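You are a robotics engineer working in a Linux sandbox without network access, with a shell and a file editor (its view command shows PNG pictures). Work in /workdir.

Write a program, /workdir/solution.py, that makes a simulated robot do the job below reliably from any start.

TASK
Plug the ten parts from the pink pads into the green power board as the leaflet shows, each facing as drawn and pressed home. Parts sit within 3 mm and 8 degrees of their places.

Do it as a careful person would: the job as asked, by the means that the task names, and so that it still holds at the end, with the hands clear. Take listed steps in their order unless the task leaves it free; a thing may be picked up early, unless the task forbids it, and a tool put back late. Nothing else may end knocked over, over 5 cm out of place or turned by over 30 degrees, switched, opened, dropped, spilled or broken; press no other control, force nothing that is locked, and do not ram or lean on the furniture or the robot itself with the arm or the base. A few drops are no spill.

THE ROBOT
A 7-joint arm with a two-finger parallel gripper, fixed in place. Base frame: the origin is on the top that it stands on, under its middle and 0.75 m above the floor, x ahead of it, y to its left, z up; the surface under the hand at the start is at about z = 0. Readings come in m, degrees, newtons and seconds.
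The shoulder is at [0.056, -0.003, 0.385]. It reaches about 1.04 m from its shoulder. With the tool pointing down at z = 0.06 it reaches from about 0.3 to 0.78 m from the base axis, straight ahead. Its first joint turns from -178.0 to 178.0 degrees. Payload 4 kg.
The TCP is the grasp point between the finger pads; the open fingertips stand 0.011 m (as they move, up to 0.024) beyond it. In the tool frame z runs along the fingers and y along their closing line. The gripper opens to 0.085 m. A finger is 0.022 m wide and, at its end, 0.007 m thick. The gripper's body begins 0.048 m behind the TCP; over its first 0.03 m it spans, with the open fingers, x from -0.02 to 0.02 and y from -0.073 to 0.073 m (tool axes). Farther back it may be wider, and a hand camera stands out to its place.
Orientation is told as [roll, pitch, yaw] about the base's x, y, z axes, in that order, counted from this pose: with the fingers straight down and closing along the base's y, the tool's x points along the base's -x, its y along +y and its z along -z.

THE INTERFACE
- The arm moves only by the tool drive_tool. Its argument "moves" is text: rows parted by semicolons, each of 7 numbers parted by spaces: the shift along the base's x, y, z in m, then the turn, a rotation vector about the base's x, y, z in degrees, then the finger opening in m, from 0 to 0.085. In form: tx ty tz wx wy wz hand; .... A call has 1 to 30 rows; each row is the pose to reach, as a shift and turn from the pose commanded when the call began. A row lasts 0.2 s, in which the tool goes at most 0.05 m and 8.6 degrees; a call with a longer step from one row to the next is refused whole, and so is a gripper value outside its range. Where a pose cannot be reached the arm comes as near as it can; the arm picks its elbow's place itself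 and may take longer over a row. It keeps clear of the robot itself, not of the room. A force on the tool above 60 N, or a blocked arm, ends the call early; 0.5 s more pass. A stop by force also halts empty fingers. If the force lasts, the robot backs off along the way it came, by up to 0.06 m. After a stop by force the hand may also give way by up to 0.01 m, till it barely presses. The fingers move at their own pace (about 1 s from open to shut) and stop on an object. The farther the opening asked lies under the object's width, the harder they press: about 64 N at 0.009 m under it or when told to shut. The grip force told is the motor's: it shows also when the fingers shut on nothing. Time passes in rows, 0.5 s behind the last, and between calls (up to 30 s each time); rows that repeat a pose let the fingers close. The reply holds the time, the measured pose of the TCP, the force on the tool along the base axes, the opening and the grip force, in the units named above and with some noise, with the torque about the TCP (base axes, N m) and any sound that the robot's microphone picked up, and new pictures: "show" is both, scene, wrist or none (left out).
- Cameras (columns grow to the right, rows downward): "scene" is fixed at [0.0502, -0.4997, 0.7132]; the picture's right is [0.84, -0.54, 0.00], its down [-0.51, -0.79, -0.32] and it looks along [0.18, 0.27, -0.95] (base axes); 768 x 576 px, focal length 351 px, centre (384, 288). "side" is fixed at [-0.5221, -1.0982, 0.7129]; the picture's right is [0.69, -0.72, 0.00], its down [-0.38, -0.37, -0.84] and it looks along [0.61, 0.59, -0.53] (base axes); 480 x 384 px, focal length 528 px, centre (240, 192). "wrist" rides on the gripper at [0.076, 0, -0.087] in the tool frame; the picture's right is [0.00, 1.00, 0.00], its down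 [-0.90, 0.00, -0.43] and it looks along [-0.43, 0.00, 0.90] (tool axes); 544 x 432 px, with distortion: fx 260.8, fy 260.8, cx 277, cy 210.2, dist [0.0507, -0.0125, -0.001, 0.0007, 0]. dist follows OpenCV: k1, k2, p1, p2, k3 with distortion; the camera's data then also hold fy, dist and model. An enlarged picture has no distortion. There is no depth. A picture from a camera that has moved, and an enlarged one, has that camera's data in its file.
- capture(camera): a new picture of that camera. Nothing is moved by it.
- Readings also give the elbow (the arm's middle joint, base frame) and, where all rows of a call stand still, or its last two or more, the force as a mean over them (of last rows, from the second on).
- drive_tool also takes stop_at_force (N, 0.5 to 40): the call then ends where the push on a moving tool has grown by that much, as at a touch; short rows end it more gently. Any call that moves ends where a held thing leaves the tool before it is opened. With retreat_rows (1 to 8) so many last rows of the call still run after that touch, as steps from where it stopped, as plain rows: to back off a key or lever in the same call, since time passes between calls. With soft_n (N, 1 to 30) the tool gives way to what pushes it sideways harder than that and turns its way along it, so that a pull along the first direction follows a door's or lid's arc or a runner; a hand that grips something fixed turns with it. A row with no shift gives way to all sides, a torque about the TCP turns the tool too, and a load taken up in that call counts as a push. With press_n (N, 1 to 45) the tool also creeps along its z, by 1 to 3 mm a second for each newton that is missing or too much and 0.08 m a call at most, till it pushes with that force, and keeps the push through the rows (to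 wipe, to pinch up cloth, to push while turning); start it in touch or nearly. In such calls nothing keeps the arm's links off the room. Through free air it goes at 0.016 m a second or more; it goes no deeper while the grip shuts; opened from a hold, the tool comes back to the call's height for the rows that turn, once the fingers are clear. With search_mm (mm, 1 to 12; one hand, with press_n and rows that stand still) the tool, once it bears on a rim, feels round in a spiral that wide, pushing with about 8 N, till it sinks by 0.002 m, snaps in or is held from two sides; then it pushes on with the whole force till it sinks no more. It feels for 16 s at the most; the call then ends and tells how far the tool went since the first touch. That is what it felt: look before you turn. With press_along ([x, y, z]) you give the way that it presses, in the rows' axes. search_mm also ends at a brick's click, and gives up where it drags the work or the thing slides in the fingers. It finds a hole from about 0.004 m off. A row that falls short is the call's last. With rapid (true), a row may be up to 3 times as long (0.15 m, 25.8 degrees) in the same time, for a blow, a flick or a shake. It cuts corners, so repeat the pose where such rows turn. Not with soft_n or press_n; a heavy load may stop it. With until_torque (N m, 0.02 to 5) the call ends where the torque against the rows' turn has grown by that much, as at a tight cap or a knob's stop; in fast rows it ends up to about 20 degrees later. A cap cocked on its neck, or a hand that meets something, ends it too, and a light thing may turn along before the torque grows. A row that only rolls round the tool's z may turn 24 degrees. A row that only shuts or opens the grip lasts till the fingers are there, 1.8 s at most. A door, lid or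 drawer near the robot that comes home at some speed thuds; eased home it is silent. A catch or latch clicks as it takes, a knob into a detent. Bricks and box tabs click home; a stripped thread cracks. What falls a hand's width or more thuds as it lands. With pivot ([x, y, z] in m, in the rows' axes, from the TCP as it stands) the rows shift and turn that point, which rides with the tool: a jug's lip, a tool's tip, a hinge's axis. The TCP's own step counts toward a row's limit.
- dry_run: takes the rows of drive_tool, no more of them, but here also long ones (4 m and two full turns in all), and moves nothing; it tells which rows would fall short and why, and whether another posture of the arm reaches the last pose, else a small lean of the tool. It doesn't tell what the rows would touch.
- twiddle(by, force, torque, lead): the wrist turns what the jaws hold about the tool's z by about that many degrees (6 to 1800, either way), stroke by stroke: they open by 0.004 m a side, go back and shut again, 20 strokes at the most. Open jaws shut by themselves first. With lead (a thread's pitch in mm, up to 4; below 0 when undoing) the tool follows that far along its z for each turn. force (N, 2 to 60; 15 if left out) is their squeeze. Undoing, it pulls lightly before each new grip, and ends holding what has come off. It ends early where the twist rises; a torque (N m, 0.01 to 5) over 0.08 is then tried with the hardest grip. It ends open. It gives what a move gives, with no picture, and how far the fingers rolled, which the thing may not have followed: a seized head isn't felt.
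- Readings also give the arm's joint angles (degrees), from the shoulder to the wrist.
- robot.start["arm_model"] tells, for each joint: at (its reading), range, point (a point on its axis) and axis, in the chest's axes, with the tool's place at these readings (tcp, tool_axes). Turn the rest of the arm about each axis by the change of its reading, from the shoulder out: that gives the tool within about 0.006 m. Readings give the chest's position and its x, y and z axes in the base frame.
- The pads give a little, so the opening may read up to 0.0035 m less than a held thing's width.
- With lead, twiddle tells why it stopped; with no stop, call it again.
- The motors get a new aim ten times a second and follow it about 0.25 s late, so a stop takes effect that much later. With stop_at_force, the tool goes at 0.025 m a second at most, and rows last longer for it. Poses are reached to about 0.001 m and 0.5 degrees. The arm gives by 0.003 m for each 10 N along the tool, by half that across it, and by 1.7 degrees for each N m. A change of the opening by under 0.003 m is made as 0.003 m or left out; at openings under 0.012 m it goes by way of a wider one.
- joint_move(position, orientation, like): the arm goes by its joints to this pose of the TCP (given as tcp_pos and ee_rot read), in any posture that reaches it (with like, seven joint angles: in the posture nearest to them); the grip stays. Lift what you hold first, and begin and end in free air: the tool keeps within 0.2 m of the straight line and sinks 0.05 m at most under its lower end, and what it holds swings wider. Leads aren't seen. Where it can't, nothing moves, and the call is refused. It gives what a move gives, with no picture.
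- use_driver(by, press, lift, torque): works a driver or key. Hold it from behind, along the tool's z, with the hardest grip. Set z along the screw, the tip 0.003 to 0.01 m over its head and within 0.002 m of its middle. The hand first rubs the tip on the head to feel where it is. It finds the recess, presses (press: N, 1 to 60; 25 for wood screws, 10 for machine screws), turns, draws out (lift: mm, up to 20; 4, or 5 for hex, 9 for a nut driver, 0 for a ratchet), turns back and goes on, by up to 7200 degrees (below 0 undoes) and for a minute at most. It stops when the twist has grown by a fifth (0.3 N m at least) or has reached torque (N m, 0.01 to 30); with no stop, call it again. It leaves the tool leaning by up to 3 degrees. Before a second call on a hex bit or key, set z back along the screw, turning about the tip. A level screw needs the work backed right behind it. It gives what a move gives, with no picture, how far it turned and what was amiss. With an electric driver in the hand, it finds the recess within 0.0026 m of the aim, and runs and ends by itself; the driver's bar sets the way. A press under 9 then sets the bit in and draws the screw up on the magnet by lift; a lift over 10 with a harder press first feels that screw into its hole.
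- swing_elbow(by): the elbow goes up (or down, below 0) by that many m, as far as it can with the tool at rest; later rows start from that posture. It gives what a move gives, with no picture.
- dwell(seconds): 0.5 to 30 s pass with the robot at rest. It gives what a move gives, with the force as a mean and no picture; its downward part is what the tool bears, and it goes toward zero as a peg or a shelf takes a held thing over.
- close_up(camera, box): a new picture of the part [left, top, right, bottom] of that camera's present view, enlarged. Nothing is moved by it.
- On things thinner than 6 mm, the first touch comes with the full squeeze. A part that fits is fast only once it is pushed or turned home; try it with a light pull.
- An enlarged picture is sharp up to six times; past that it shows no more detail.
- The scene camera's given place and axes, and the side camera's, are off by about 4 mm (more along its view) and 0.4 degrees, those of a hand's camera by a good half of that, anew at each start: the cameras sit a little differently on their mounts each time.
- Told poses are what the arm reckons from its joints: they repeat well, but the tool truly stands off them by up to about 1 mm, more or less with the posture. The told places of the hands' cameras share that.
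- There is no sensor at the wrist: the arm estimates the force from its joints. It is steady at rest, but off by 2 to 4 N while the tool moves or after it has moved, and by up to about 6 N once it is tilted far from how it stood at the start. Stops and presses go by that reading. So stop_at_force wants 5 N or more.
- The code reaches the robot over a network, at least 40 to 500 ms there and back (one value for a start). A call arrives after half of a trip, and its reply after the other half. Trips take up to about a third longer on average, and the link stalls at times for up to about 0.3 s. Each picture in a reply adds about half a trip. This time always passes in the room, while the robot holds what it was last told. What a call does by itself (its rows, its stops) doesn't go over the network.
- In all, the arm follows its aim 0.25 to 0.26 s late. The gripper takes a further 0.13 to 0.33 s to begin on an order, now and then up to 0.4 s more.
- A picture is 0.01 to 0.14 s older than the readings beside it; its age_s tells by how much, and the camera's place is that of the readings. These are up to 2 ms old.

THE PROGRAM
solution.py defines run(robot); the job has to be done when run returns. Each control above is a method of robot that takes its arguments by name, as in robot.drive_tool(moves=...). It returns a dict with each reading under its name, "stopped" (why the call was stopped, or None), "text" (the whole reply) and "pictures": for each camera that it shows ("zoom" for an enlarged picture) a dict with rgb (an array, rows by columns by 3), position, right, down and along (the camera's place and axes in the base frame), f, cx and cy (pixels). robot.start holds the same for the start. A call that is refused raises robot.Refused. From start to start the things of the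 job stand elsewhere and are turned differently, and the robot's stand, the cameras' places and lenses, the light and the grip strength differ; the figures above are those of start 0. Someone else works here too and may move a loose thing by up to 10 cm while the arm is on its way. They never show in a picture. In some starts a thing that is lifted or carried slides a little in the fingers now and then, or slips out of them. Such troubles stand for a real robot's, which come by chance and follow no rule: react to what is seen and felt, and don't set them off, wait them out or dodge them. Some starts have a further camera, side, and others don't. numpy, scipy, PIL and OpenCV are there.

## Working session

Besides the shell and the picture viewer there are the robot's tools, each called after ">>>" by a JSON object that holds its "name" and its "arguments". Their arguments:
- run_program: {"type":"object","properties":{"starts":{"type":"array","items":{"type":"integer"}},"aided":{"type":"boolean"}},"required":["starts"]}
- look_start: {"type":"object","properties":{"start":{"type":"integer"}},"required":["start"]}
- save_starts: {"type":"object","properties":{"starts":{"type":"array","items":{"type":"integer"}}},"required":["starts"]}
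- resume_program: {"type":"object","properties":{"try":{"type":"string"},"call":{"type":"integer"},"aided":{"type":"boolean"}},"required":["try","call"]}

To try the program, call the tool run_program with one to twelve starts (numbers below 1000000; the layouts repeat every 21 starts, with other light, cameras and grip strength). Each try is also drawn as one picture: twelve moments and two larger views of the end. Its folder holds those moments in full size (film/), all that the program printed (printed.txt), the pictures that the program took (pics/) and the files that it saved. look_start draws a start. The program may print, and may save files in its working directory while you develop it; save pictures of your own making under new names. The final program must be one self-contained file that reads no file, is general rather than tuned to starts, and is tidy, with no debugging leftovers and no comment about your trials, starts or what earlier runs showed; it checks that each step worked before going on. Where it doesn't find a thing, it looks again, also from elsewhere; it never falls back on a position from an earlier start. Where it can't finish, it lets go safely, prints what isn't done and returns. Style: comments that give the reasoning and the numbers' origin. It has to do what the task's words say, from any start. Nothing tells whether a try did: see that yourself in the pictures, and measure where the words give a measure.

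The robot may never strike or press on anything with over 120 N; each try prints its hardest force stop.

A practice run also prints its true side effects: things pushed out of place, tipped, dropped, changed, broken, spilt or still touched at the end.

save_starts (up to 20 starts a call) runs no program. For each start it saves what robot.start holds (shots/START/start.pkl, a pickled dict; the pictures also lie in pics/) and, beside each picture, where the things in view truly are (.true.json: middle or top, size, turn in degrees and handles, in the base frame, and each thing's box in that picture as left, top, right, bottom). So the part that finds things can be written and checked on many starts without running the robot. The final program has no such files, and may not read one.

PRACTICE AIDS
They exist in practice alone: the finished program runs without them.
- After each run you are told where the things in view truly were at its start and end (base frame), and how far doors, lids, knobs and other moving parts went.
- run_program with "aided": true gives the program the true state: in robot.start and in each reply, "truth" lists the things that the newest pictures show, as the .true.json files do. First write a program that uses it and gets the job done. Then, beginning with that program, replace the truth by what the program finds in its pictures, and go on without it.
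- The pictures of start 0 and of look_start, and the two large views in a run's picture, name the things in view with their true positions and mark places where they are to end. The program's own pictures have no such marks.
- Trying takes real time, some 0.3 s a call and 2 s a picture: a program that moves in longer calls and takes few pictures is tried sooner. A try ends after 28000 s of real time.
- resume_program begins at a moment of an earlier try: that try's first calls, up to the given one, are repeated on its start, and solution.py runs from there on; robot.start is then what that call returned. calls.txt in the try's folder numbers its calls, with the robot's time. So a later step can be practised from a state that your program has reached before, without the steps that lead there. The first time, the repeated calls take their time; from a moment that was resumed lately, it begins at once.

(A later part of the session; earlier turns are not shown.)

```bash
cd /workdir && cat src/a_geom.py src/a_space.py src/b_shape.py
```

```text
import contextlib
import functools
import itertools

import cv2
import numpy as np
from scipy.ndimage import gaussian_filter
from scipy.optimize import least_squares
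from scipy.spatial import ConvexHull
from scipy.spatial.transform import Rotation

# ----------------------------------------------------------------------------
# Poses: 4 x 4 matrices, in mm
# ----------------------------------------------------------------------------

EX, EY, EZ = np.eye(3)


def pose(R=np.eye(3), p=(0, 0, 0)):
    T = np.eye(4)
    T[:3, :3], T[:3, 3] = R, p
    return T


def shift(p):
    return pose(p=p)


def unit(v):
    return v / np.maximum(np.linalg.norm(v, axis=-1, keepdims=True), 1e-9)


def turn(axis, degrees):
    return Rotation.from_rotvec(unit(np.asarray(axis, float)) * np.radians(degrees)).as_matrix()


def rotvec(R):
    return Rotation.from_matrix(R).as_rotvec()


def angle(R):
    return np.degrees(np.arccos(np.clip((np.trace(R[:3, :3]) - 1) / 2, -1, 1)))


def inv(T):
    return pose(T[:3, :3].T, -T[:3, :3].T @ T[:3, 3])


def carry(T, points):
    return np.asarray(points, float) @ T[:3, :3].T + T[:3, 3]


def nudged(T, step):
    """T shifted by step[:3] and turned about its own origin by step[3:] (radians, outer axes)."""
    return pose(Rotation.from_rotvec(step[3:]).as_matrix() @ T[:3, :3], T[:3, 3] + step[:3])


def difference(T, T0):
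    """The step that nudges T0 to T."""
    return np.r_[T[:3, 3] - T0[:3, 3], rotvec(T[:3, :3] @ T0[:3, :3].T)]


def heading(v):
    return np.degrees(np.arctan2(v[1], v[0]))


def slant(v):
    """Degrees between a direction and straight up."""
    return np.degrees(np.arccos(np.clip(unit(v)[2], -1, 1)))


def levelled(T, z):
    return pose(turn(EZ, heading(T[:3, 0])), (*T[:2, 3], z))


def squared_up(R):
    return Rotation.from_matrix(R).as_matrix()


# ----------------------------------------------------------------------------
# Solids: turned boxes, as arrays of (three axes, middle, half sizes), for clearances
# ----------------------------------------------------------------------------

def solids(*spans):
    spans = np.sort(np.array(spans, float).reshape(-1, 3, 2), axis=2)
    return np.concatenate([np.tile(np.eye(3), (len(spans), 1, 1)), spans.mean(2)[:, None],
                           np.ptp(spans, axis=2)[:, None] / 2], axis=1)


def placed(T, boxes):
    boxes = boxes.copy()
    boxes[:, :4] = boxes[:, :4] @ T[:3, :3].T
    boxes[:, 3] += T[:3, 3]
    return boxes


def clearance(A, B, shifts=np.zeros((1, 3)), enough=12.0):
    """Least gap between the solids A, moved by each shift, and the solids B; below 0 they overlap.

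    The gap is the widest along the 15 axes that can part two boxes, and is told up to `enough`.
    """
    middle = shifts.mean(0)
    apart = A[:, None, 3] + middle - B[None, :, 3]
    outside = np.maximum(np.abs(np.einsum("abk,bik->abi", apart, B[:, :3])) - B[:, 4], 0)
    radius = np.linalg.norm(A[:, 4], axis=1) + np.linalg.norm(shifts - middle, axis=1).max()
    i, j = np.nonzero(np.linalg.norm(outside, axis=2) < radius[:, None] + enough)
    a, b = A[i], B[j]
    crossed = unit(np.cross(a[:, :3, None], b[:, None, :3]).reshape(-1, 9, 3))
    axes = np.concatenate([a[:, :3], b[:, :3], crossed], axis=1)
    depth = sum((np.abs(axes @ c[:, :3].transpose(0, 2, 1)) * c[:, None, 4]).sum(2) for c in (a, b))
    depth[np.linalg.norm(axes, axis=2) < 0.5] = np.inf
    gaps = np.abs(axes @ (a[:, 3] - b[:, 3])[..., None] + axes @ shifts.T) - depth[..., None]
    return gaps.max(1).min(0, initial=enough)


def fingertip(gap):
    """How far the tips stand beyond the TCP: each finger swings on a link 57.5 mm long."""
    return np.sqrt(57.5 ** 2 - (gap / 2 - 5.5) ** 2) - 33.3


def hand(gap):
    """Fingers, links, body, cable box, camera, vision module and wrist, in the tool frame.

    The sizes are read off square-on pictures; all but the fingers have about 4 mm to spare.
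    """
    tip, y = fingertip(gap), gap / 2
    fingers = [spans for s in (1, -1) for spans in (
        ((-11, 11), (s * y, s * (y + 7.4)), (tip - 38, tip)),
        ((-8, 8), (s * (y + 7), s * (y + 14)), (tip - 44, tip - 6)),
        ((-15, 15), (s * (y + 1), s * (y + 34)), (tip - 56, tip - 43)))]
    return solids(*fingers,
                  ((-23, 23), span(0, 2 * min(y + 49, 78)), (tip - 72, tip - 55)),
                  ((-24, 24), span(0, 132 + 0.3 * gap), (-104, tip - 70)),
                  ((-43, 43), (-46, 46), (-150, -99)),
                  ((-58, -28), (-24, 24), (-135, -81)),
                  ((60, 101), (-19, 19), (-130, -80)),
                  ((0, 88), (-54, 54), (-185, -128)),
                  ((-49, 49), (-49, 49), (-358, -150)))


# ----------------------------------------------------------------------------
# Shapes made of coloured boxes, and fitting their edges to pictures
# ----------------------------------------------------------------------------

def box(x, y, z, colour, radius=0.0):
    """A box from its three spans; a span of no length makes it a print on a face."""
    return np.array([x[0], y[0], z[0]], float), np.array([x[1], y[1], z[1]], float), colour, radius


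def span(middle, length):
    return middle - length / 2, middle + length / 2


def entry(lo, hi, origin, rays):
    """For each ray and box, how many ray lengths from the origin it enters (inf: never)."""
    scale = (1 / np.where(np.abs(rays) < 1e-9, 1e-9, rays)).astype(np.float32)
    near, far = np.float32(0), np.float32(np.inf)
    for k in range(3):
        a = np.float32(lo[:, k] - origin[k]) * scale[..., k, None]
        b = np.float32(hi[:, k] - origin[k]) * scale[..., k, None]
        near, far = np.maximum(near, np.minimum(a, b)), np.minimum(far, np.maximum(a, b))
    return np.where(near <= far, near, np.inf)


class Shape:
    def __init__(self, boxes, pitch=1.0):
        self.boxes = boxes
        self.lo, self.hi = (np.array([b[i] for b in boxes]) for i in (0, 1))
        self.solid = (self.hi - self.lo).min(1) > 0
        self.size = self.hi.max(0) - self.lo.min(0)
        self.middle = (self.hi.max(0) + self.lo.min(0)) / 2
        self.solids = solids(*np.dstack([self.lo, self.hi])[self.solid])
        self.corners = np.array([c for lo, hi in zip(self.lo[self.solid], self.hi[self.solid])
                                 for c in itertools.product(*zip(lo, hi))])
        rows = []
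        for index, (lo, hi, colour, radius) in enumerate(boxes):
            for k, i, j in ((0, 1, 2), (1, 2, 0), (2, 0, 1)):
                count = int((hi[k] - lo[k]) / pitch + 0.27) * (colour != "text")  # lettering has no outline
                sides = [(-1, 1) if hi[a] > lo[a] else (0,) for a in (i, j)]
                for si, sj in itertools.product(*sides):
                    n1, n2 = np.eye(3)[i] * si, np.eye(3)[j] * sj
                    core = (lo + hi) / 2 + (n1 + n2) * ((hi - lo) / 2 - radius)
                    for t in (np.arange(count) + 0.5) / max(count, 1) - 0.5:
                        rows.append(np.r_[core + np.eye(3)[k] * t * (hi[k] - lo[k] - 2 * radius),
                                          np.eye(3)[k], n1, n2, radius, index])
        rows = np.array(rows)
        self.core, self.way, self.n1, self.n2 = (rows[:, a:a + 3] for a in (0, 3, 6, 9))
        self.radius, self.owner = rows[:, 12:13], rows[:, 13].astype(int)
        # Prints are known to be lighter (+1) or darker (-1) than what surrounds them.
        light = np.array([1 if b[2] in ("white", "yellow") else -1 for b in boxes])
        self.tone = (light * ~self.solid)[self.owner]

    def hides(self, eye, points, owner=None):
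        """Which points lie behind one of the boxes (other than their own) for that eye."""
        rays = points - eye
        first = entry(self.lo[self.solid] + 0.03, self.hi[self.solid] - 0.03, eye, rays)
        if owner is not None:
            first[owner[:, None] == np.flatnonzero(self.solid)] = np.inf
        return first.min(1) < 1 - 0.05 / np.linalg.norm(rays, axis=1)

    def hit(self, eye, rays):
        """The first box along each ray, and how far it is (inf: none). Prints lie on top of their face."""
        far = entry(self.lo, self.hi, eye, rays)
        return (far * (1 - 1e-4 * ~self.solid)).argmin(-1), far.min(-1)

    def aspects(self):
        """For 400 directions of view: 90 points spread over what shows, their boxes, and the area."""
        z = np.linspace(-0.9975, 0.9975, 400)
        spiral = np.arange(400) * np.pi * (3 - np.sqrt(5))
        ways = np.c_[np.sqrt(1 - z * z) * np.cos(spiral), np.sqrt(1 - z * z) * np.sin(spiral), z]
        scatter = (np.arange(500)[:, None] * [0.7548777, 0.5698403]) % 1  # fills a square evenly
        points, boxes, areas = [], [], []
        for way in ways:
            across = unit(np.cross(way, EZ))
            plane = np.array([across, np.cross(way, across)])
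            flat = (self.corners - self.middle) @ plane.T
            eye = self.middle + 1000 * way
            rays = self.middle + (flat.min(0) + scatter * np.ptp(flat, axis=0)) @ plane - eye
            first, far = self.hit(eye, rays)
            shown = np.flatnonzero(np.isfinite(far))
            some = np.resize(shown, 90)
            points.append(eye + rays[some] * far[some, None] - self.middle)
            boxes.append(first[some])
            areas.append(np.ptp(flat, axis=0).prod() * len(shown) / len(rays))
        return np.float32(ways), np.float32(points), np.array(boxes), np.array(areas)

    def edges(self, eye):
        """Points on all edges as they appear from the eye, and which of them show."""
        sight = eye - self.core
        f1, f2 = (sight * self.n1).sum(1) > 0, (sight * self.n2).sum(1) > 0
        # A rounded edge appears at its crest between two seen faces, else where the sight grazes it.
        crest = unit(self.n1 + self.n2)
        graze = unit(np.cross(self.way, sight))
        graze *= np.sign((graze * crest).sum(1, keepdims=True))
        points = self.core + self.radius * np.where((f1 & f2)[:, None], crest, graze)
        shown = f1 | f2 | ~self.solid[self.owner]
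        shown[shown] = ~self.hides(eye, points[shown], self.owner[shown])
        return points, shown


class View:
    """One picture, undistorted, with its camera's pose T (right, down, along)."""

    def __init__(self, picture, T=None):
        self.rgb, self.f = np.ascontiguousarray(picture["rgb"], np.uint8), picture["f"]
        self.centre = np.array([picture["cx"], picture["cy"]]) - 0.5
        if picture.get("dist") is not None:
            K = np.array([[self.f, 0, self.centre[0]], [0, self.f, self.centre[1]], [0, 0, 1]])
            self.rgb = cv2.undistort(self.rgb, K, np.array(picture["dist"], float))
        axes = np.array([picture[k] for k in ("right", "down", "along")], float).T
        self.T = pose(squared_up(axes), 1000 * np.array(picture["position"], float)) if T is None else T
        self.size = np.array(self.rgb.shape[1::-1])
        # Colour gradients as a tensor, relative to the brightness so that shaded edges count too.
        soft = cv2.GaussianBlur(self.rgb.astype(np.float32), (0, 0), 1.0)
        level = cv2.GaussianBlur(soft.mean(2), (0, 0), 2.0)[..., None] + 40
        gx, gy = (cv2.Sobel(soft, cv2.CV_32F, a, 1 - a, scale=1 / 8) / level for a in (1, 0))
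        self.tensor = np.dstack([(gx * gx).sum(2), (gx * gy).sum(2), (gy * gy).sum(2)])
        self.slope = np.dstack([gx.sum(2), gy.sum(2)])

    def project(self, points):
        c = carry(inv(self.T), points)
        return self.f * c[..., :2] / np.maximum(c[..., 2:], 1) + self.centre

    def rays(self, pixels):
        flat = (np.asarray(pixels, float) - self.centre) / self.f
        return np.concatenate([flat, np.ones_like(flat[..., :1])], -1) @ self.T[:3, :3].T

    def on_level(self, pixels, z):
        rays = self.rays(pixels)
        return self.T[:3, 3] + rays * (z - self.T[2, 3]) / np.minimum(rays[..., 2:], -1e-3)

    def inside(self, pixels, border=0):
        return ((pixels >= border) & (pixels <= self.size - 1 - border)).all(-1)


def sample(image, pixels):
    return cv2.remap(image, np.float32(pixels), None, cv2.INTER_LINEAR)


class Matches:
    """For each visible edge point of a shape, the picture's four best edges along its normal."""

    def __init__(self, shape, T, view, reach, others=()):
        eye = view.T[:3, 3]
        points, shown = shape.edges(carry(inv(T), eye))
        world = carry(T, points)
        shown &= view.inside(view.project(world), 4)
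        for other, where in others:
            back = inv(where)
            shown[shown] = ~other.hides(carry(back, eye), carry(back, world[shown]))
        self.view, self.index = view, np.flatnonzero(shown)
        self.points, world = points[shown], world[shown]
        self.pixels = view.project(world)
        self.grain = np.maximum(carry(inv(view.T), world)[:, 2], 1) / view.f  # mm per pixel
        along = view.project(world + shape.way[shown] @ T[:3, :3].T) - self.pixels
        # Foreshortened edges crowd their points; weigh them by their length in the picture.
        self.length = np.minimum(np.linalg.norm(along, axis=1) * self.grain, 1)
        along = unit(along)
        self.normal = along[:, ::-1] * [1, -1]
        self.offset = self.strength = np.zeros((0, 4))
        if not len(world):
            return
        most = int(np.clip(reach / np.median(self.grain), 4, 40))
        steps = np.arange(-most - 1, most + 2)
        line = self.pixels[:, None] + steps[:, None] * self.normal[:, None]
        J = sum(sample(view.tensor, line + s * along[:, None]) for s in (-2, 0, 2)) / 3
        nx, ny = self.normal[:, :1], self.normal[:, 1:]
        across = J[..., 0] * nx * nx + 2 * J[..., 1] * nx * ny + J[..., 2] * ny * ny
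        # Edges that run more than about 25 degrees off the expected way cancel out here.
        value = np.sqrt(np.maximum(across - 4 * (J[..., 0] + J[..., 2] - across), 0))
        outward = view.project(world + 0.1 * (shape.n1 + shape.n2)[shown] @ T[:3, :3].T) - self.pixels
        rise = self.normal * (-shape.tone[shown] * (outward * self.normal).sum(1))[:, None]
        value *= (sample(view.slope, line) * rise[:, None]).sum(2) >= 0
        a, b, c = value[:, :-2], value[:, 1:-1], value[:, 2:]
        peak = np.where((b > a) & (b >= c), b, 0)
        place = steps[1:-1] + np.clip((c - a) / (2 * np.maximum(2 * b - a - c, 1e-9)), -0.5, 0.5)
        strength = peak ** 2 / (peak ** 2 + 0.025 ** 2)  # camera grain stays under 0.01
        best = np.argsort(-strength * (1 - 0.5 * np.abs(place) / most), axis=1)[:, :4]
        self.offset = np.take_along_axis(place, best, 1)
        self.strength = np.take_along_axis(strength, best, 1)

    def gaps(self, T, blur):
        """Gap (mm) from each point to its likely edge, its weight, and how well an edge is met."""
        moved = ((self.view.project(carry(T, self.points)) - self.pixels) * self.normal).sum(1)
        gap = (self.offset - moved[:, None]) * self.grain[:, None]
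        blur = np.maximum(blur, 0.8 * self.grain)[:, None]
        near = self.strength * np.exp(-0.5 * (gap / blur) ** 2)
        total = near.sum(1)
        return ((near * gap).sum(1) / (total + 1e-9), self.length * total / (total + 0.25),
                near.max(1, initial=0))

    def slopes(self, T):
        """How each point moves along its normal (mm) as T is nudged."""
        arm = self.points @ T[:3, :3].T
        c = carry(inv(self.view.T), arm + T[:3, 3])
        pull = np.c_[self.normal, -(self.normal * c[:, :2]).sum(1) / c[:, 2]] @ self.view.T[:3, :3].T
        return np.c_[pull, np.cross(arm, pull)]


def fit(shape, T, views, reaches=(2.5, 1.2, 0.6), prior=None, others=()):
    """Pull a shape's pose onto the edges in the views, searching within each reach (mm) in turn.

    prior is a pose and its 6 x 6 inverse covariance. Returns the pose and the share of the visible
    edges that were met.
    """
    # The tool stands off its told pose differently in each posture, so each of several views may slip.
    slips, give = np.zeros((len(views), 3)), 0.3 if len(views) > 1 else 0.01
    stiffness = np.diag([0.3] * 3 + [30] * 3 + [give ** -2] * slips.size)  # the first six only damp
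    for reach in reaches:
        found = [Matches(shape, shift(slip) @ T, view, reach, others) for view, slip in zip(views, slips)]
        for blur in reach * np.array([0.5, 0.4, 0.3, 0.25, 0.2]):
            H, g = stiffness.copy(), np.r_[np.zeros(6), -slips.ravel() / give ** 2]
            for m, slip, own in zip(found, slips, np.eye(len(views))):
                gap, weight, _ = m.gaps(shift(slip) @ T, blur)
                J = m.slopes(T)
                J = np.c_[J, np.kron(own, J[:, :3])]
                # Neighbouring points err alike, so each counts as if it were good to 0.3 mm only.
                H += J.T * weight @ J / 0.3 ** 2
                g += J.T @ (weight * gap) / 0.3 ** 2
            if prior is not None:
                H[:6, :6] += prior[1]
                g[:6] += prior[1] @ difference(prior[0], T)
            step = np.linalg.solve(H, g)
            T, slips = nudged(T, step[:6]), slips + step[6:].reshape(-1, 3)
    met = sum((m.gaps(shift(slip) @ T, 0.2)[2] * m.length).sum() for m, slip in zip(found, slips))
    return T, met / (sum(m.length.sum() for m in found) + 5)
```

```bash
cd /workdir && cat src/d_models.py src/e_arm.py
```

```text
# ----------------------------------------------------------------------------
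# The things of the job. All sizes are measured from enlarged pictures.
# ----------------------------------------------------------------------------

PITCH = 2.54  # of the pin headers
PCB_TOP, PAD_TOP, SEAT_TOP = 22.0, 6.0, 17.0  # above the bench


def pin_row(count, y):
    return [box(span(0, count * PITCH), span(y, 2.5), (0, 2.5), "black", 0.1)] + [
        box(span((i - (count - 1) / 2) * PITCH, 0.64), span(y, 0.64), (-6, 0), "gold") for i in range(count)]


class Kind:
    """A kind of part, in the axes that it has on the board and from the face that meets its socket.

    holds are the blocks that the fingers may close on, each with its axis and a cost. Gripping along
    the length is best: the part cannot tip on its pins, and the camera sees its broad side. crown
    is where a finger presses it home; tells are the colours by which it is first noticed.
    """

    def __init__(self, name, boxes, holds, crown, tells, reversible=False):
        self.name, self.shape, self.crown, self.tells = name, Shape(boxes), np.array(crown, float), tells
        self.holds = [(axis, np.array(block, float), cost) for axis, block, cost in holds]
        self.turns = [np.eye(4), pose(turn(EZ, 180))][:1 + reversible]
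        self.plug_length = -self.shape.lo[:, 2].min()
        self.radius = np.linalg.norm(self.shape.size) / 2
        volumes = (self.shape.hi - self.shape.lo).prod(1)
        self.body = volumes @ (self.shape.hi + self.shape.lo) / 2 / volumes.sum()  # about its centre of mass
        # For clearances, all the pins count as one block.
        lo, hi = self.shape.lo[self.shape.solid], self.shape.hi[self.shape.solid]
        pins = hi[:, 2] <= 0
        self.solids = solids(*np.dstack([lo[~pins], hi[~pins]]), np.c_[lo[pins].min(0), hi[pins].max(0)])
        self.topples = self.solids[-1, 4, 1] < 1  # with its pins in one line, it stands only when it is home


CONTROLLER = Kind("controller", pin_row(15, 7.62) + pin_row(15, -7.62) + [
    box((-22, 22), (-9, 9), (2.5, 4.1), "navy", 0.2),
    box((-23.6, -15.5), (-4.55, 4.55), (4.1, 8.0), "yellow", 0.6),
    box((-13.5, -10.5), (-2, 2), (4.1, 6.1), "white", 0.1),
    box((-8.5, -3.5), (-2.5, 2.5), (4.1, 5.1), "black", 0.1),
    box((-0.5, 16.5), (-6, 6), (4.1, 7.0), "metal", 0.2)],
    holds=[(0, ((-23.7, 22), (-4, 4), (2.5, 4.1)), 0), (0, ((-22, 22), (-9, 9), (2.5, 4.1)), 2),
           (1, ((-21, 21), (-9, 9), (0, 4.1)), 3)],
    crown=(1, 0, 7), tells=("navy", "yellow"))

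DISPLAY = Kind("display", pin_row(7, 11.5) + pin_row(4, -11.5) + [
    box((-17, 17), (-14, 14), (2.5, 4.1), "white", 0.2),
    box((-15.5, 15.5), (-12, 8), (4.1, 8.0), "black", 0.3),
    box((-9, 9), (9.3, 12.75), (4.1, 5.25), "yellow", 0.2)],
    holds=[(0, ((-17, 17), (-14, 14), (2.5, 4.1)), 0), (1, ((-17, 17), (-14, 14), (2.5, 4.1)), 0.5)],
    crown=(0, 0, 8), tells=("black", "white", "yellow"))

DRIVER = Kind("driver", pin_row(8, 6.35) + pin_row(8, -6.35) + [
    box((-10.2, 10.2), (-7.8, 7.8), (2.5, 4.1), "purple", 0.2),
    box((-9.9, -5.4), (-4.5, 4.5), (4.1, 7.6), "yellow", 0.4)] + [
    box((-3.5, 7.5), span(2.57 * i, 1.05), (4.1, 14.9), "metal") for i in range(-2, 3)],
    holds=[(1, ((-3.5, 7.5), (-5.7, 5.7), (4.1, 14.9)), 0), (0, ((-3.5, 7.5), (-5.7, 5.7), (4.1, 14.9)), 0.3),
           (0, ((-10.2, 10.2), (-7.8, 7.8), (0, 4.1)), 0.3), (1, ((-8, 8), (-7.8, 7.8), (0, 4.1)), 0.5)],
    crown=(2, 0, 14.9), tells=("purple", "yellow"))

RADIO = Kind("radio", pin_row(6, 0) + [
    box((-10, 10), (0, 1.6), (2.5, 32.7), "teal", 0.2),
    box((-7.55, 7.55), (-3, 0), (6.3, 21.2), "metal", 0.2)],
    holds=[(0, ((-10, 10), (0, 1.6), (8, 28)), 0), (1, ((-7.5, 7.5), (-3, 1.6), (6.3, 21.2)), 2),
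           (0, ((-7.55, 7.55), (-3, 0), (6.3, 21.2)), 3)],
    crown=(0, 0.8, 32.7), tells=("teal",))

RELAY = Kind("relay", [
    box((-10.85, 10.85), (-7.4, 7.4), (0, 24), "black", 0.7),
    box((-10.5, -6.4), (-7.62, 7.62), (13.8, 24.1), "white", 0.1),
    box((-6.4, -5.2), (-5.5, 5.5), (24, 24), "white"),
    box((-5.2, 9.5), (-4, 4), (24, 24), "text")] + [
    box(span(-7, 0.85), span(y, 3.7), (-8.1, 0), "metal") for y in (-3, 3)] + [
    box(span(x, 3.7), span(0, 0.85), (-8.1, 0), "metal") for x in (1, 6)],
    holds=[(1, ((-8, 8), (-7.5, 7.5), (3, 21)), 0), (0, ((-10.85, 10.85), (-5, 5), (3, 21)), 0),
           (2, ((-7, 7), (-2, 2), (-8, 24)), 3)],
    crown=(0, 0, 24), tells=("black", "white"))


def fuse(colour):
    return Kind(f"{colour} fuse", [
        box((-9.27, 9.27), (-1.9, 1.9), (0, 10), colour, 0.4),
        box((-9.55, 9.55), (-2.6, 2.6), (10, 12.6), colour, 0.4)] + [
        box(span(x, 5.3), span(0, 0.65), (-6.5, 0), "metal") for x in (-4.65, 4.65)],
        holds=[(0, ((-9.55, 9.55), (-2, 2), (3, 12.5)), 0), (1, ((-7, 7), (-2.6, 2.6), (3, 12.5)), 3),
               (2, ((-7, 7), (-0.4, 0.4), (-6.3, 12.5)), 3)],
        crown=(0, 0, 12.5), tells=(colour,), reversible=True)


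BLUE_FUSE, RED_FUSE = fuse("blue"), fuse("red")

PLUG = Kind("terminal plug", [
    box((-10.45, 10.45), (-6.45, 6.45), (0, 15), "green", 0.6),
    box((-9.5, 9.5), (-3, 3), (-7, 0), "green", 0.3)] + [
    box(span(x, 3.2), (-6.45, -6.45), span(6, 3.2), "black") for x in (-7.5, -2.5, 2.5, 7.5)] + [
    box((-9, 9), (-1.6, 1.6), (15, 15), "text")],
    holds=[(0, ((-10.4, 10.4), (-5, 5), (2, 14)), 0), (1, ((-8, 8), (-6.5, 6.5), (2, 14)), 0),
           (2, ((-7, 7), (-3, 3), (-7, 15)), 1)],
    crown=(0, 0, 15), tells=("green",))


class Socket:
    """A place on the board, in the board's axes: x to the reader's right, y away, z up from the PCB."""

    def __init__(self, label, kind, x, y, outline, boxes, tint="board"):
        self.label, self.kind = label, kind
        self.home = shift((x, y, max(hi[2] for _, hi, _, _ in boxes)))
        (w, h), line = np.subtract(outline, (0.2, 0.35)), 0.7
        boxes = boxes + [box(span(0, w + line), span(0, h + line), (0, 0), "white"),
                         box(span(0, w - line), span(0, h - line), (0, 0), tint)]
        self.boxes = [(lo + (x, y, 0), hi + (x, y, 0), *rest) for lo, hi, *rest in boxes]


def headers(*rows):
    return [box(span(0, count * PITCH + 0.9), span(y, 3.25), (0, 8.5), "black", 0.1) for count, y in rows]


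RELAY_BASE = [box(span(0, 22.2), span(0, 15.1), (0, 9), "grey", 0.5),
              box(span(-7, 1.5), span(0, 11), (9, 9), "black"), box(span(3.5, 10), span(0, 1.5), (9, 9), "black")]
FUSE_HOLDER = [box(span(0, 20), span(0, 6.2), (0, 9), "black", 0.3)] + [
    box(span(x, 6.9), span(0, 1.85), (9, 9), "yellow") for x in (-4.6, 4.6)]
WELL = [b for s in (1, -1) for b in (box(span(0, 19.5), span(4.05 * s, 1.6), (0, 9), "green", 0.1),
                                     box(span(10.55 * s, 1.6), span(0, 9.7), (0, 9), "green", 0.1))]

# In the leaflet's order; the fuses share a step. The parts' axes are chosen so that each faces as drawn when they match the
# board's: yellow and white ends to the left, the display's yellow strip away from the reader, the
# radio's shield and the plug's wire holes towards the reader.
SOCKETS = [Socket("MCU", CONTROLLER, -62, 30, (48, 23), headers((15, 7.62), (15, -7.62))),
           Socket("DISPLAY", DISPLAY, -62, -28, (38, 32), headers((7, 11.5), (4, -11.5))),
           Socket("DRIVE A", DRIVER, -8, 32, (26, 21), headers((8, 6.35), (8, -6.35))),
           Socket("DRIVE B", DRIVER, -8, -28, (26, 21), headers((8, 6.35), (8, -6.35))),
           Socket("RADIO", RADIO, 34, 44, (24, 10), headers((6, 0))),
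           Socket("RELAY 1", RELAY, 34, 2, (26, 19), RELAY_BASE),
           Socket("RELAY 2", RELAY, 34, -40, (26, 19), RELAY_BASE),
           Socket("10 A", RED_FUSE, 78, 42, (26, 12), FUSE_HOLDER, "red"),
           Socket("15 A", BLUE_FUSE, 78, 4, (26, 12), FUSE_HOLDER, "blue"),
           Socket("POWER", PLUG, 78, -40, (26, 15), WELL)]

BOARD = Shape([box(span(0, 200), span(0, 124), (-1.6, 0), "board"),
               box(span(0, 215.6), span(0, 137.6), (-PCB_TOP, -14.4), "black", 0.3)]
              + [b for socket in SOCKETS for b in socket.boxes], pitch=2.0)


class Pad:
    """A pink pad. Each seat is a block that holds one part upright: its kind, place and turn."""

    SEAT_SIZES = {CONTROLLER: (41, 18.5), DISPLAY: (24, 27.1), DRIVER: (22, 16.9), RADIO: (18.2, 6.6),
                  RELAY: (22, 15), BLUE_FUSE: (20, 5.8), RED_FUSE: (20, 5.8), PLUG: (24, 10.9)}

    def __init__(self, *seats):
        self.seats = [(kind, pose(turn(EZ, yaw), (x, y, SEAT_TOP))) for kind, x, y, yaw in seats]
        boxes = [box(span(0, 150), span(0, 160), (0, PAD_TOP), "pink", 0.3)]
        for kind, T in self.seats:
            w, h = np.abs(T[:2, :2]) @ self.SEAT_SIZES[kind]
            boxes.append(box(span(T[0, 3], w), span(T[1, 3], h), (PAD_TOP, SEAT_TOP), "pink", 0.2))
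            if kind is RADIO:  # it would topple without the prop under its shield
                boxes.append(box(span(T[0, 3], 15), span(T[1, 3] - 2.25, 2.1), (SEAT_TOP, SEAT_TOP + 6.3), "pink"))
        self.shape = Shape(boxes, pitch=1.5)


PADS = [Pad((CONTROLLER, -32.4, 52.1, 0), (DISPLAY, 42.1, 48.1, 90), (DRIVER, -42, -2, 90),
            (DRIVER, 42.2, -8, 0), (RADIO, 0, -55.3, 0)),
        Pad((RELAY, -42.2, 50.3, 0), (RELAY, 42.2, 50.3, 90), (BLUE_FUSE, -42.1, -3.9, 90),
            (RED_FUSE, 42.1, -3.9, 0), (PLUG, 0, -55.1, 0))]
# ----------------------------------------------------------------------------
# The arm
# ----------------------------------------------------------------------------

class Mishap(Exception):
    """A step did not work; the job looks again and tries anew."""


class Slipped(Mishap):
    """The part has left the fingers."""


class Moved(Mishap):
    """The board or a pad is no longer where it was."""


class Unseen(Mishap):
    """The held part does not show as it should."""


class Lost(Mishap):
    """A part is not to be found, or not to be got at."""


TOOL_DOWN = np.diag([-1.0, 1.0, -1.0])
CAMERA = pose(np.array([[0, 1, 0], [-0.9026, 0, -0.4305], [-0.4305, 0, 0.9026]]).T, (76, 0, -87))
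# The camera sees the fingertips 34 degrees off the tool's axis; a sight at 11 degrees is well clear of them.
SIGHT = turn(EY, -11) @ EZ
ROOM = 10.0  # that the hand keeps from all things on its way from one place to another


class Joints:
    """Forward and inverse kinematics, from the arm's own description. Angles in radians."""

    # Degrees kept from each joint's end stop, so that the short straight moves never meet one.
    SPARE = np.array([8, 6, 8, 2, 10, 4, 10])

    def __init__(self, start):
        model = start["arm_model"]
        chest = pose(np.array(start["chest axes"]).T, 1000 * np.array(start["chest position"]))
        self.at, self.limits = np.radians(model["at"]), np.radians(model["range"])
        self.points = carry(chest, 1000 * np.array(model["point"]))
        self.axes = unit(np.array(model["axis"]) @ chest[:3, :3].T)
        self.tool = chest @ pose(squared_up(np.array(model["tool_axes"]).T), 1000 * np.array(model["tcp"]))
        upright, points, _ = self.forward(np.zeros(7))
        self.shoulder, self.upright = np.r_[points[0, :2], points[1, 2]], upright[:3, :3]
        self.upper, self.fore, self.hand = np.diff([*points[1::2, 2], upright[2, 3]])

    def forward(self, q):
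        """The tool's pose, and a point on each joint's axis with that axis."""
        T, points, axes = np.eye(4), [], []
        turns = Rotation.from_rotvec(self.axes * (q - self.at)[:, None]).as_matrix()
        for R, point, axis in zip(turns, self.points, self.axes):
            points.append(carry(T, point))
            axes.append(T[:3, :3] @ axis)
            T = T @ pose(R, point - R @ point)
        return T @ self.tool, np.array(points), np.array(axes)

    def follow(self, q, T):
        """The posture nearest to q that reaches T, or None."""
        for _ in range(10):
            now, points, axes = self.forward(q)
            error = difference(T, now) * [1, 1, 1, 300, 300, 300]
            if np.abs(error).max() < 0.3:
                return q if (self.room(q) > self.SPARE / 2).all() else None
            J = np.c_[np.cross(axes, now[:3, 3] - points), 300 * axes].T
            q = q + J.T @ np.linalg.solve(J @ J.T + 10 * np.eye(6), error)
        return None

    def room(self, q):
        return np.degrees(np.minimum(q - self.limits[:, 0], self.limits[:, 1] - q))

    def best(self, T, near=None):
        """The easiest posture for T and its cost (inf: out of reach), taking the links as straight."""
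        reach = T[:3, 3] - self.hand * T[:3, 2] - self.shoulder
        d = np.linalg.norm(reach)
        bend = (d * d - self.upper ** 2 - self.fore ** 2) / (2 * self.upper * self.fore)
        if not -1 < bend < 0.95:  # an elbow straighter than 18 degrees moves the tool poorly
            return None, np.inf
        # The elbow lies on a circle about the line from shoulder to wrist; keep it on the upper half.
        swing = np.radians(np.arange(-60, 61, 5.0))[:, None]
        out = (d * d + self.upper ** 2 - self.fore ** 2) / (2 * d)
        aside = unit(np.cross(reach, EZ))
        elbow = reach * out / d + np.sqrt(self.upper ** 2 - out ** 2) * (
            np.cos(swing) * np.cross(aside, reach / d) + np.sin(swing) * aside)
        z3, z4 = elbow / self.upper, (reach - elbow) / self.fore
        hinge = unit(np.cross(z3, z4))

        def euler(M):
            return np.stack([np.arctan2(M[:, 1, 2], M[:, 0, 2]), np.arccos(np.clip(M[:, 2, 2], -1, 1)),
                             np.arctan2(M[:, 2, 1], -M[:, 2, 0])], 1)

        shoulder = euler(np.stack([np.cross(hinge, z3), hinge, z3], 2)) * [1, 1, -1]
        wrist = euler(np.stack([np.cross(hinge, z4), hinge, z4], 1) @ T[:3, :3] @ self.upright.T) * [-1, 1, -1]
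        q = np.concatenate([np.c_[shoulder, np.full(len(swing), np.arccos(bend)), w]
                            for w in (wrist, wrist * [1, -1, 1] + [np.pi, 0, np.pi])])
        q = (q + np.pi) % (2 * np.pi) - np.pi
        room = self.room(q)
        cost = np.tile(swing[:, 0], 2) ** 2 + (np.maximum(1 - room / 30, 0) ** 2).sum(1) + (q[:, 5] < 0)
        cost += np.maximum(1 - np.abs(q[:, 5]) / 0.25, 0)  # a straight wrist spins at each small move
        if near is not None:
            cost += 0.04 * ((q - near) ** 2).sum(1)
        cost[(room < self.SPARE).any(1)] = np.inf
        return q[cost.argmin()], cost.min()

    def posture(self, T, near=None):
        q, cost = self.best(T, near)
        return self.follow(q, T) if np.isfinite(cost) else None

    def between(self, a, b):
        """Postures from a to b, bent so that the tool keeps near the straight line and leans little."""
        A, B = self.forward(a)[0], self.forward(b)[0]
        way = []
        for share in np.linspace(0, 1, self.legs(a, b) + 1)[1:-1]:
            q = even = a + share * (b - a)
            wanted = A + share * (B - A)
            for _ in range(6):
                T, points, axes = self.forward(q)
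                # A radian of lean counts as 150 mm of distance, a radian of any joint as 60.
                J = np.c_[np.cross(axes, T[:3, 3] - points), 150 * np.cross(axes, T[:3, 2]), 60 * np.eye(7)].T
                error = np.r_[wanted[:3, 3] - T[:3, 3], 150 * (unit(wanted[:3, 2]) - T[:3, 2]), 60 * (even - q)]
                q = np.clip(q + np.linalg.lstsq(J, error)[0], *(self.limits + np.radians(np.outer(self.SPARE, (0.5, -0.5)))).T)
            way.append(q)
        return [a, *way, b]

    @staticmethod
    def legs(a, b):
        """Into how many joint moves to part a way so that the tool bows out by 30 mm at the most."""
        return int(np.ceil((np.abs(b - a) / np.radians([35, 25, 40, 35, 45, 40, 120])).max() - 0.01))

    def bulk(self, q, carried):
        """The solids of the forearm, and of all that the tool carries, in this posture."""
        T, points, axes = self.forward(q)
        along = unit(points[5] - points[3])
        across = unit(np.cross(axes[3], along))
        forearm = pose(np.array([across, np.cross(along, across), along]).T, points[3])
        return np.concatenate([placed(T, carried), placed(forearm, solids(((-52, 52), (-60, 60), (-50, self.fore))))])


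class Arm:
    """The robot's controls in mm and poses. T is the tool as measured, aim as last commanded."""

    def __init__(self, robot):
        self.robot, self.joints = robot, Joints(robot.start)
        self.lens = robot.start["pictures"]["wrist"]
        self.camera = CAMERA
        self.snapped = False
        self.note(robot.start)
        self.aim, self.opening = self.T, min(self.gap, 85)

    def note(self, reply):
        self.T = pose(Rotation.from_euler("xyz", reply["ee_rot"], degrees=True).as_matrix() @ TOOL_DOWN,
                      1000 * np.array(reply["tcp_pos"]))
        self.q, self.gap = np.radians(reply["joint angles"]), 1000 * reply["finger_gap"]
        self.force, self.squeeze = np.array(reply["force"]), reply["gripper_force"]
        heard = [line for line in reply["text"].splitlines() if line.startswith("heard")]
        self.snapped |= any(word in line for line in heard for word in ("snap", "click"))
        self.stopped = reply["stopped"]
        if self.stopped:
            self.aim = self.T
            if "left the tool" in self.stopped:
                raise Slipped("the part slipped out of the fingers")

    def glide(self, T, pace=20.0, opening=None, detour=(), **options):
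        """Go straight to T at `pace` mm a row, after the shifts of a detour; tells whether the move ran to its end."""
        self.opening = self.opening if opening is None else opening
        step = difference(T, self.aim) * [1, 1, 1, *[180 / np.pi] * 3]
        count = int(np.clip(np.ceil(max(np.linalg.norm(step[:3]) / pace, np.linalg.norm(step[3:]) / 5)), 1, 27))
        shares = np.minimum(np.arange(1, count + 2) / count, 1)  # a last row at rest lets the arm settle
        steps = [np.r_[aside, 0, 0, 0] for aside in detour] + [share * step for share in shares]
        rows = [np.r_[step[:3] / 1000, step[3:], self.opening / 1000] for step in steps]
        try:
            reply = self.robot.drive_tool(moves="; ".join(" ".join(f"{v:.5f}" for v in row) for row in rows), **options)
        except self.robot.Refused as refusal:
            raise Mishap(f"a move was refused: {refusal}")
        self.aim = T
        self.note(reply)
        return not self.stopped

    def settle(self, T, ways=(EX, EY), point=np.zeros(3)):
        """Go to T in free air, until a point of the tool is within 0.3 mm of its place along these ways.

        The arm makes no step under 1 mm, so it lands anywhere within 0.6 mm of its aim and cannot be
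        nudged from there. It can step aside and land anew, though; about one landing in three is good.
        """
        if not np.allclose(T, self.aim):
            self.glide(T)
        drift = np.zeros(3)
        for count in range(12):
            error = carry(self.T, point) - carry(T, point)
            if np.linalg.norm(error + drift) > 4:
                raise Mishap("the tool fell short of its place")
            if np.linalg.norm(ways @ error) < 0.25 + 0.02 * count and np.linalg.norm(error) < 1:
                return
            # What goes beyond that scatter, or comes again and again, is an error of the aim as kept here.
            error -= 0.75 * np.clip(error, -0.6, 0.6)
            self.aim, drift = shift(error) @ self.aim, drift + error
            self.glide(T, detour=[2.5 * unit(np.array([1, np.tan(2.4 * count)])[:len(ways)] @ ways)])

    def grip(self, opening):
        self.opening = float(np.clip(opening, 0, 85))
        self.note(self.robot.drive_tool(moves=f"0 0 0 0 0 0 {self.opening / 1000:.4f}"))

    def is_clear(self, postures, carried, obstacles):
        """Whether the hand has room all along the way through these postures."""
        way = [postures[0]]
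        for a, b in zip(postures, postures[1:]):
            # No point of the hand is farther than these levers (mm) from each joint.
            count = int(np.abs(b - a) @ [700, 700, 500, 500, 300, 350, 110] / 25) + 2
            way += list(np.linspace(a, b, count)[1:])
        chunks = (np.concatenate([self.joints.bulk(q, carried) for q in way[first::4]]) for first in range(min(4, len(way))))
        return all(clearance(chunk, obstacles)[0] > ROOM for chunk in chunks)

    def escape(self, q, carried, obstacles):
        """The postures of the shortest straight way from a tight place to where the hand has room."""
        ways = np.array([turn(EZ, azimuth) @ turn(EY, lean) @ EZ for lean in (0, 30, 60, 90) for azimuth in range(0, 360, 30)])
        steps = np.arange(0, 76, 5)[:, None, None] * ways
        gaps = clearance(self.joints.bulk(q, carried), obstacles, steps.reshape(-1, 3), ROOM + 4).reshape(len(steps), -1)
        gaps[np.minimum.accumulate(gaps) < min(gaps[0, 0] - 0.5, ROOM)] = -np.inf  # it must not get tighter first
        for row in (5, 10, 15) * int(gaps[0, 0] <= ROOM):
            for way in np.argsort(-gaps[row], kind="stable")[:(gaps[row] > ROOM + 1).sum()]:
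                out = self.joints.follow(q, shift(steps[row, way]) @ self.joints.forward(q)[0])
                if out is not None and self.is_clear([out], carried, obstacles):
                    return [q, out]
        return [q]

    def exits(self, q, carried, obstacles):
        """Ways from a posture to ever more room, with their costs: up, and away from what is tall."""
        start = self.escape(q, carried, obstacles)
        yield 0, start
        q, tall = start[-1], obstacles[obstacles[:, 3, 2] > 45]
        for lift, aside in ((30, 0), (80, 0), (170, 0), (10, 60), (50, 120), (140, 120), (220, 220)):
            steps = np.array([turn(EZ, azimuth) @ (aside, 0, lift) for azimuth in range(0, 360, 30 if aside else 360)])
            for step in steps[np.argsort(-clearance(self.joints.bulk(q, carried), tall, steps, 300))]:
                out = self.joints.follow(q, shift(step) @ self.joints.forward(q)[0])
                if out is not None and self.is_clear([q, out], carried, obstacles):
                    yield lift + 2 * aside, start + [out]
                    break

    def route(self, goal, carried, obstacles):
        """Postures that lead to the goal through free air, as low and as straight as will do."""
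        ends = itertools.product(*(self.exits(q, carried, obstacles) for q in (self.q, goal)))
        ends = [(out, back[::-1]) for (m, out), (n, back) in sorted(ends, key=lambda pair: pair[0][0] + pair[1][0])]
        for out, back in ends:
            middle = self.joints.between(out[-1], back[0])
            if self.is_clear(middle, carried, obstacles):
                return out + middle[1:-1] + back
        # A detour leans the upper arm back and opens the elbow, which raises the hand.
        bends = np.random.default_rng(0).normal([0, -0.3, 0, -0.3, 0, 0.2, 0], [0.25, 0.2, 0.2, 0.3, 0.2, 0.4, 0.3], (300, 7))
        for bend, (out, back) in zip(sorted(bends, key=np.linalg.norm), itertools.cycle(ends[::-1][:12])):
            middle = [out[-1], (out[-1] + back[0]) / 2 + bend, back[0]]
            if (self.joints.room(middle[1]) > 0).all() and self.is_clear(middle, carried, obstacles):
                return out + middle[1:-1] + back
        raise Mishap("no clear way for the arm")

    def travel(self, goal, obstacles, load=solids()):
        """Go to a posture by the joints, in legs so short that the robot keeps to the checked way."""
        way = self.route(goal, np.concatenate([hand(self.gap), load]), obstacles)
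        for a, b in zip(way, way[1:]):
            for q in np.linspace(a, b, self.joints.legs(a, b) + 1)[1:]:
                T = self.joints.forward(q)[0]
                try:
                    reply = self.robot.joint_move(
                        position=(T[:3, 3] / 1000).tolist(), like=np.degrees(q).tolist(),
                        orientation=Rotation.from_matrix(T[:3, :3] @ TOOL_DOWN).as_euler("xyz", degrees=True).tolist())
                except self.robot.Refused:
                    self.glide(T)  # over one leg the straight way is much the same
                else:
                    self.aim = T
                    self.note(reply)
                if self.stopped or np.linalg.norm(self.T[:3, 3] - T[:3, 3]) > 10:
                    raise Mishap(f"the arm did not get through: {self.stopped}")

    def face(self, target, distance, obstacles, taken=(), screens=solids(), load=solids()):
        """Bring the camera to where it sees the target past the screens, from another side than those taken."""
        options = []
        for lean, azimuth in itertools.product((14, 26, 38), range(0, 360, 30)):
            outward = turn(EZ, azimuth) @ turn(EY, lean)
            apart = min((np.degrees(np.arccos(min(outward[:, 2] @ unit(eye - target), 1))) for eye in taken), default=90)
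            beam = placed(pose(outward, target), solids(((-4, 4), (-4, 4), (10, distance))))
            # Views 40 degrees apart fix the depth about as well as the other two directions.
            fault = max(40 - apart, 0) / 8 + abs(lean - 26) / 40 + (8 - clearance(beam, screens, enough=8)[0]) / 6
            for yaw in range(0, 360, 30):
                R = turn(EZ, yaw) @ TOOL_DOWN
                R = turn(np.cross(outward[:, 2], R @ SIGHT), np.degrees(np.arccos(-outward[:, 2] @ R @ SIGHT))) @ R
                T = pose(R, target + distance * outward[:, 2] - R @ CAMERA[:3, 3])
                q, cost = self.joints.best(T, self.q)
                if np.isfinite(cost):
                    options.append((fault + cost + 0.15 * np.abs(q - self.q).sum(), T))
        carried = np.concatenate([hand(self.gap), load])
        for _, T in sorted(options, key=lambda option: option[0]):
            q = self.joints.posture(T, self.q)
            if q is not None and self.is_clear([q], carried, obstacles):
                return self.travel(q, obstacles, load)
        if distance > 350:
            raise Mishap("no place to look from")
        self.face(target, 1.3 * distance, obstacles, taken, screens, load)

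    def look(self, target, width):
        """A picture from the hand camera, enlarged to show `width` mm across at the target."""
        x, y, z = carry(inv(self.T @ self.camera), target)
        whole = np.array(self.lens["rgb"].shape[1::-1], float)
        size = np.clip(width * self.lens["f"] / z / whole[0], 1 / 6, 0.95) * whole
        middle = self.lens["f"] * np.array([x, y]) / z + [self.lens["cx"], self.lens["cy"]]
        corner = np.clip(middle - size / 2, 0, whole - size)
        reply = self.robot.close_up(camera="wrist", box=np.r_[corner, corner + size].tolist())
        # The camera's place is taken from the tool's, so that what it sees is right for the fingers.
        return View(reply["pictures"]["zoom"], self.T @ self.camera)
```

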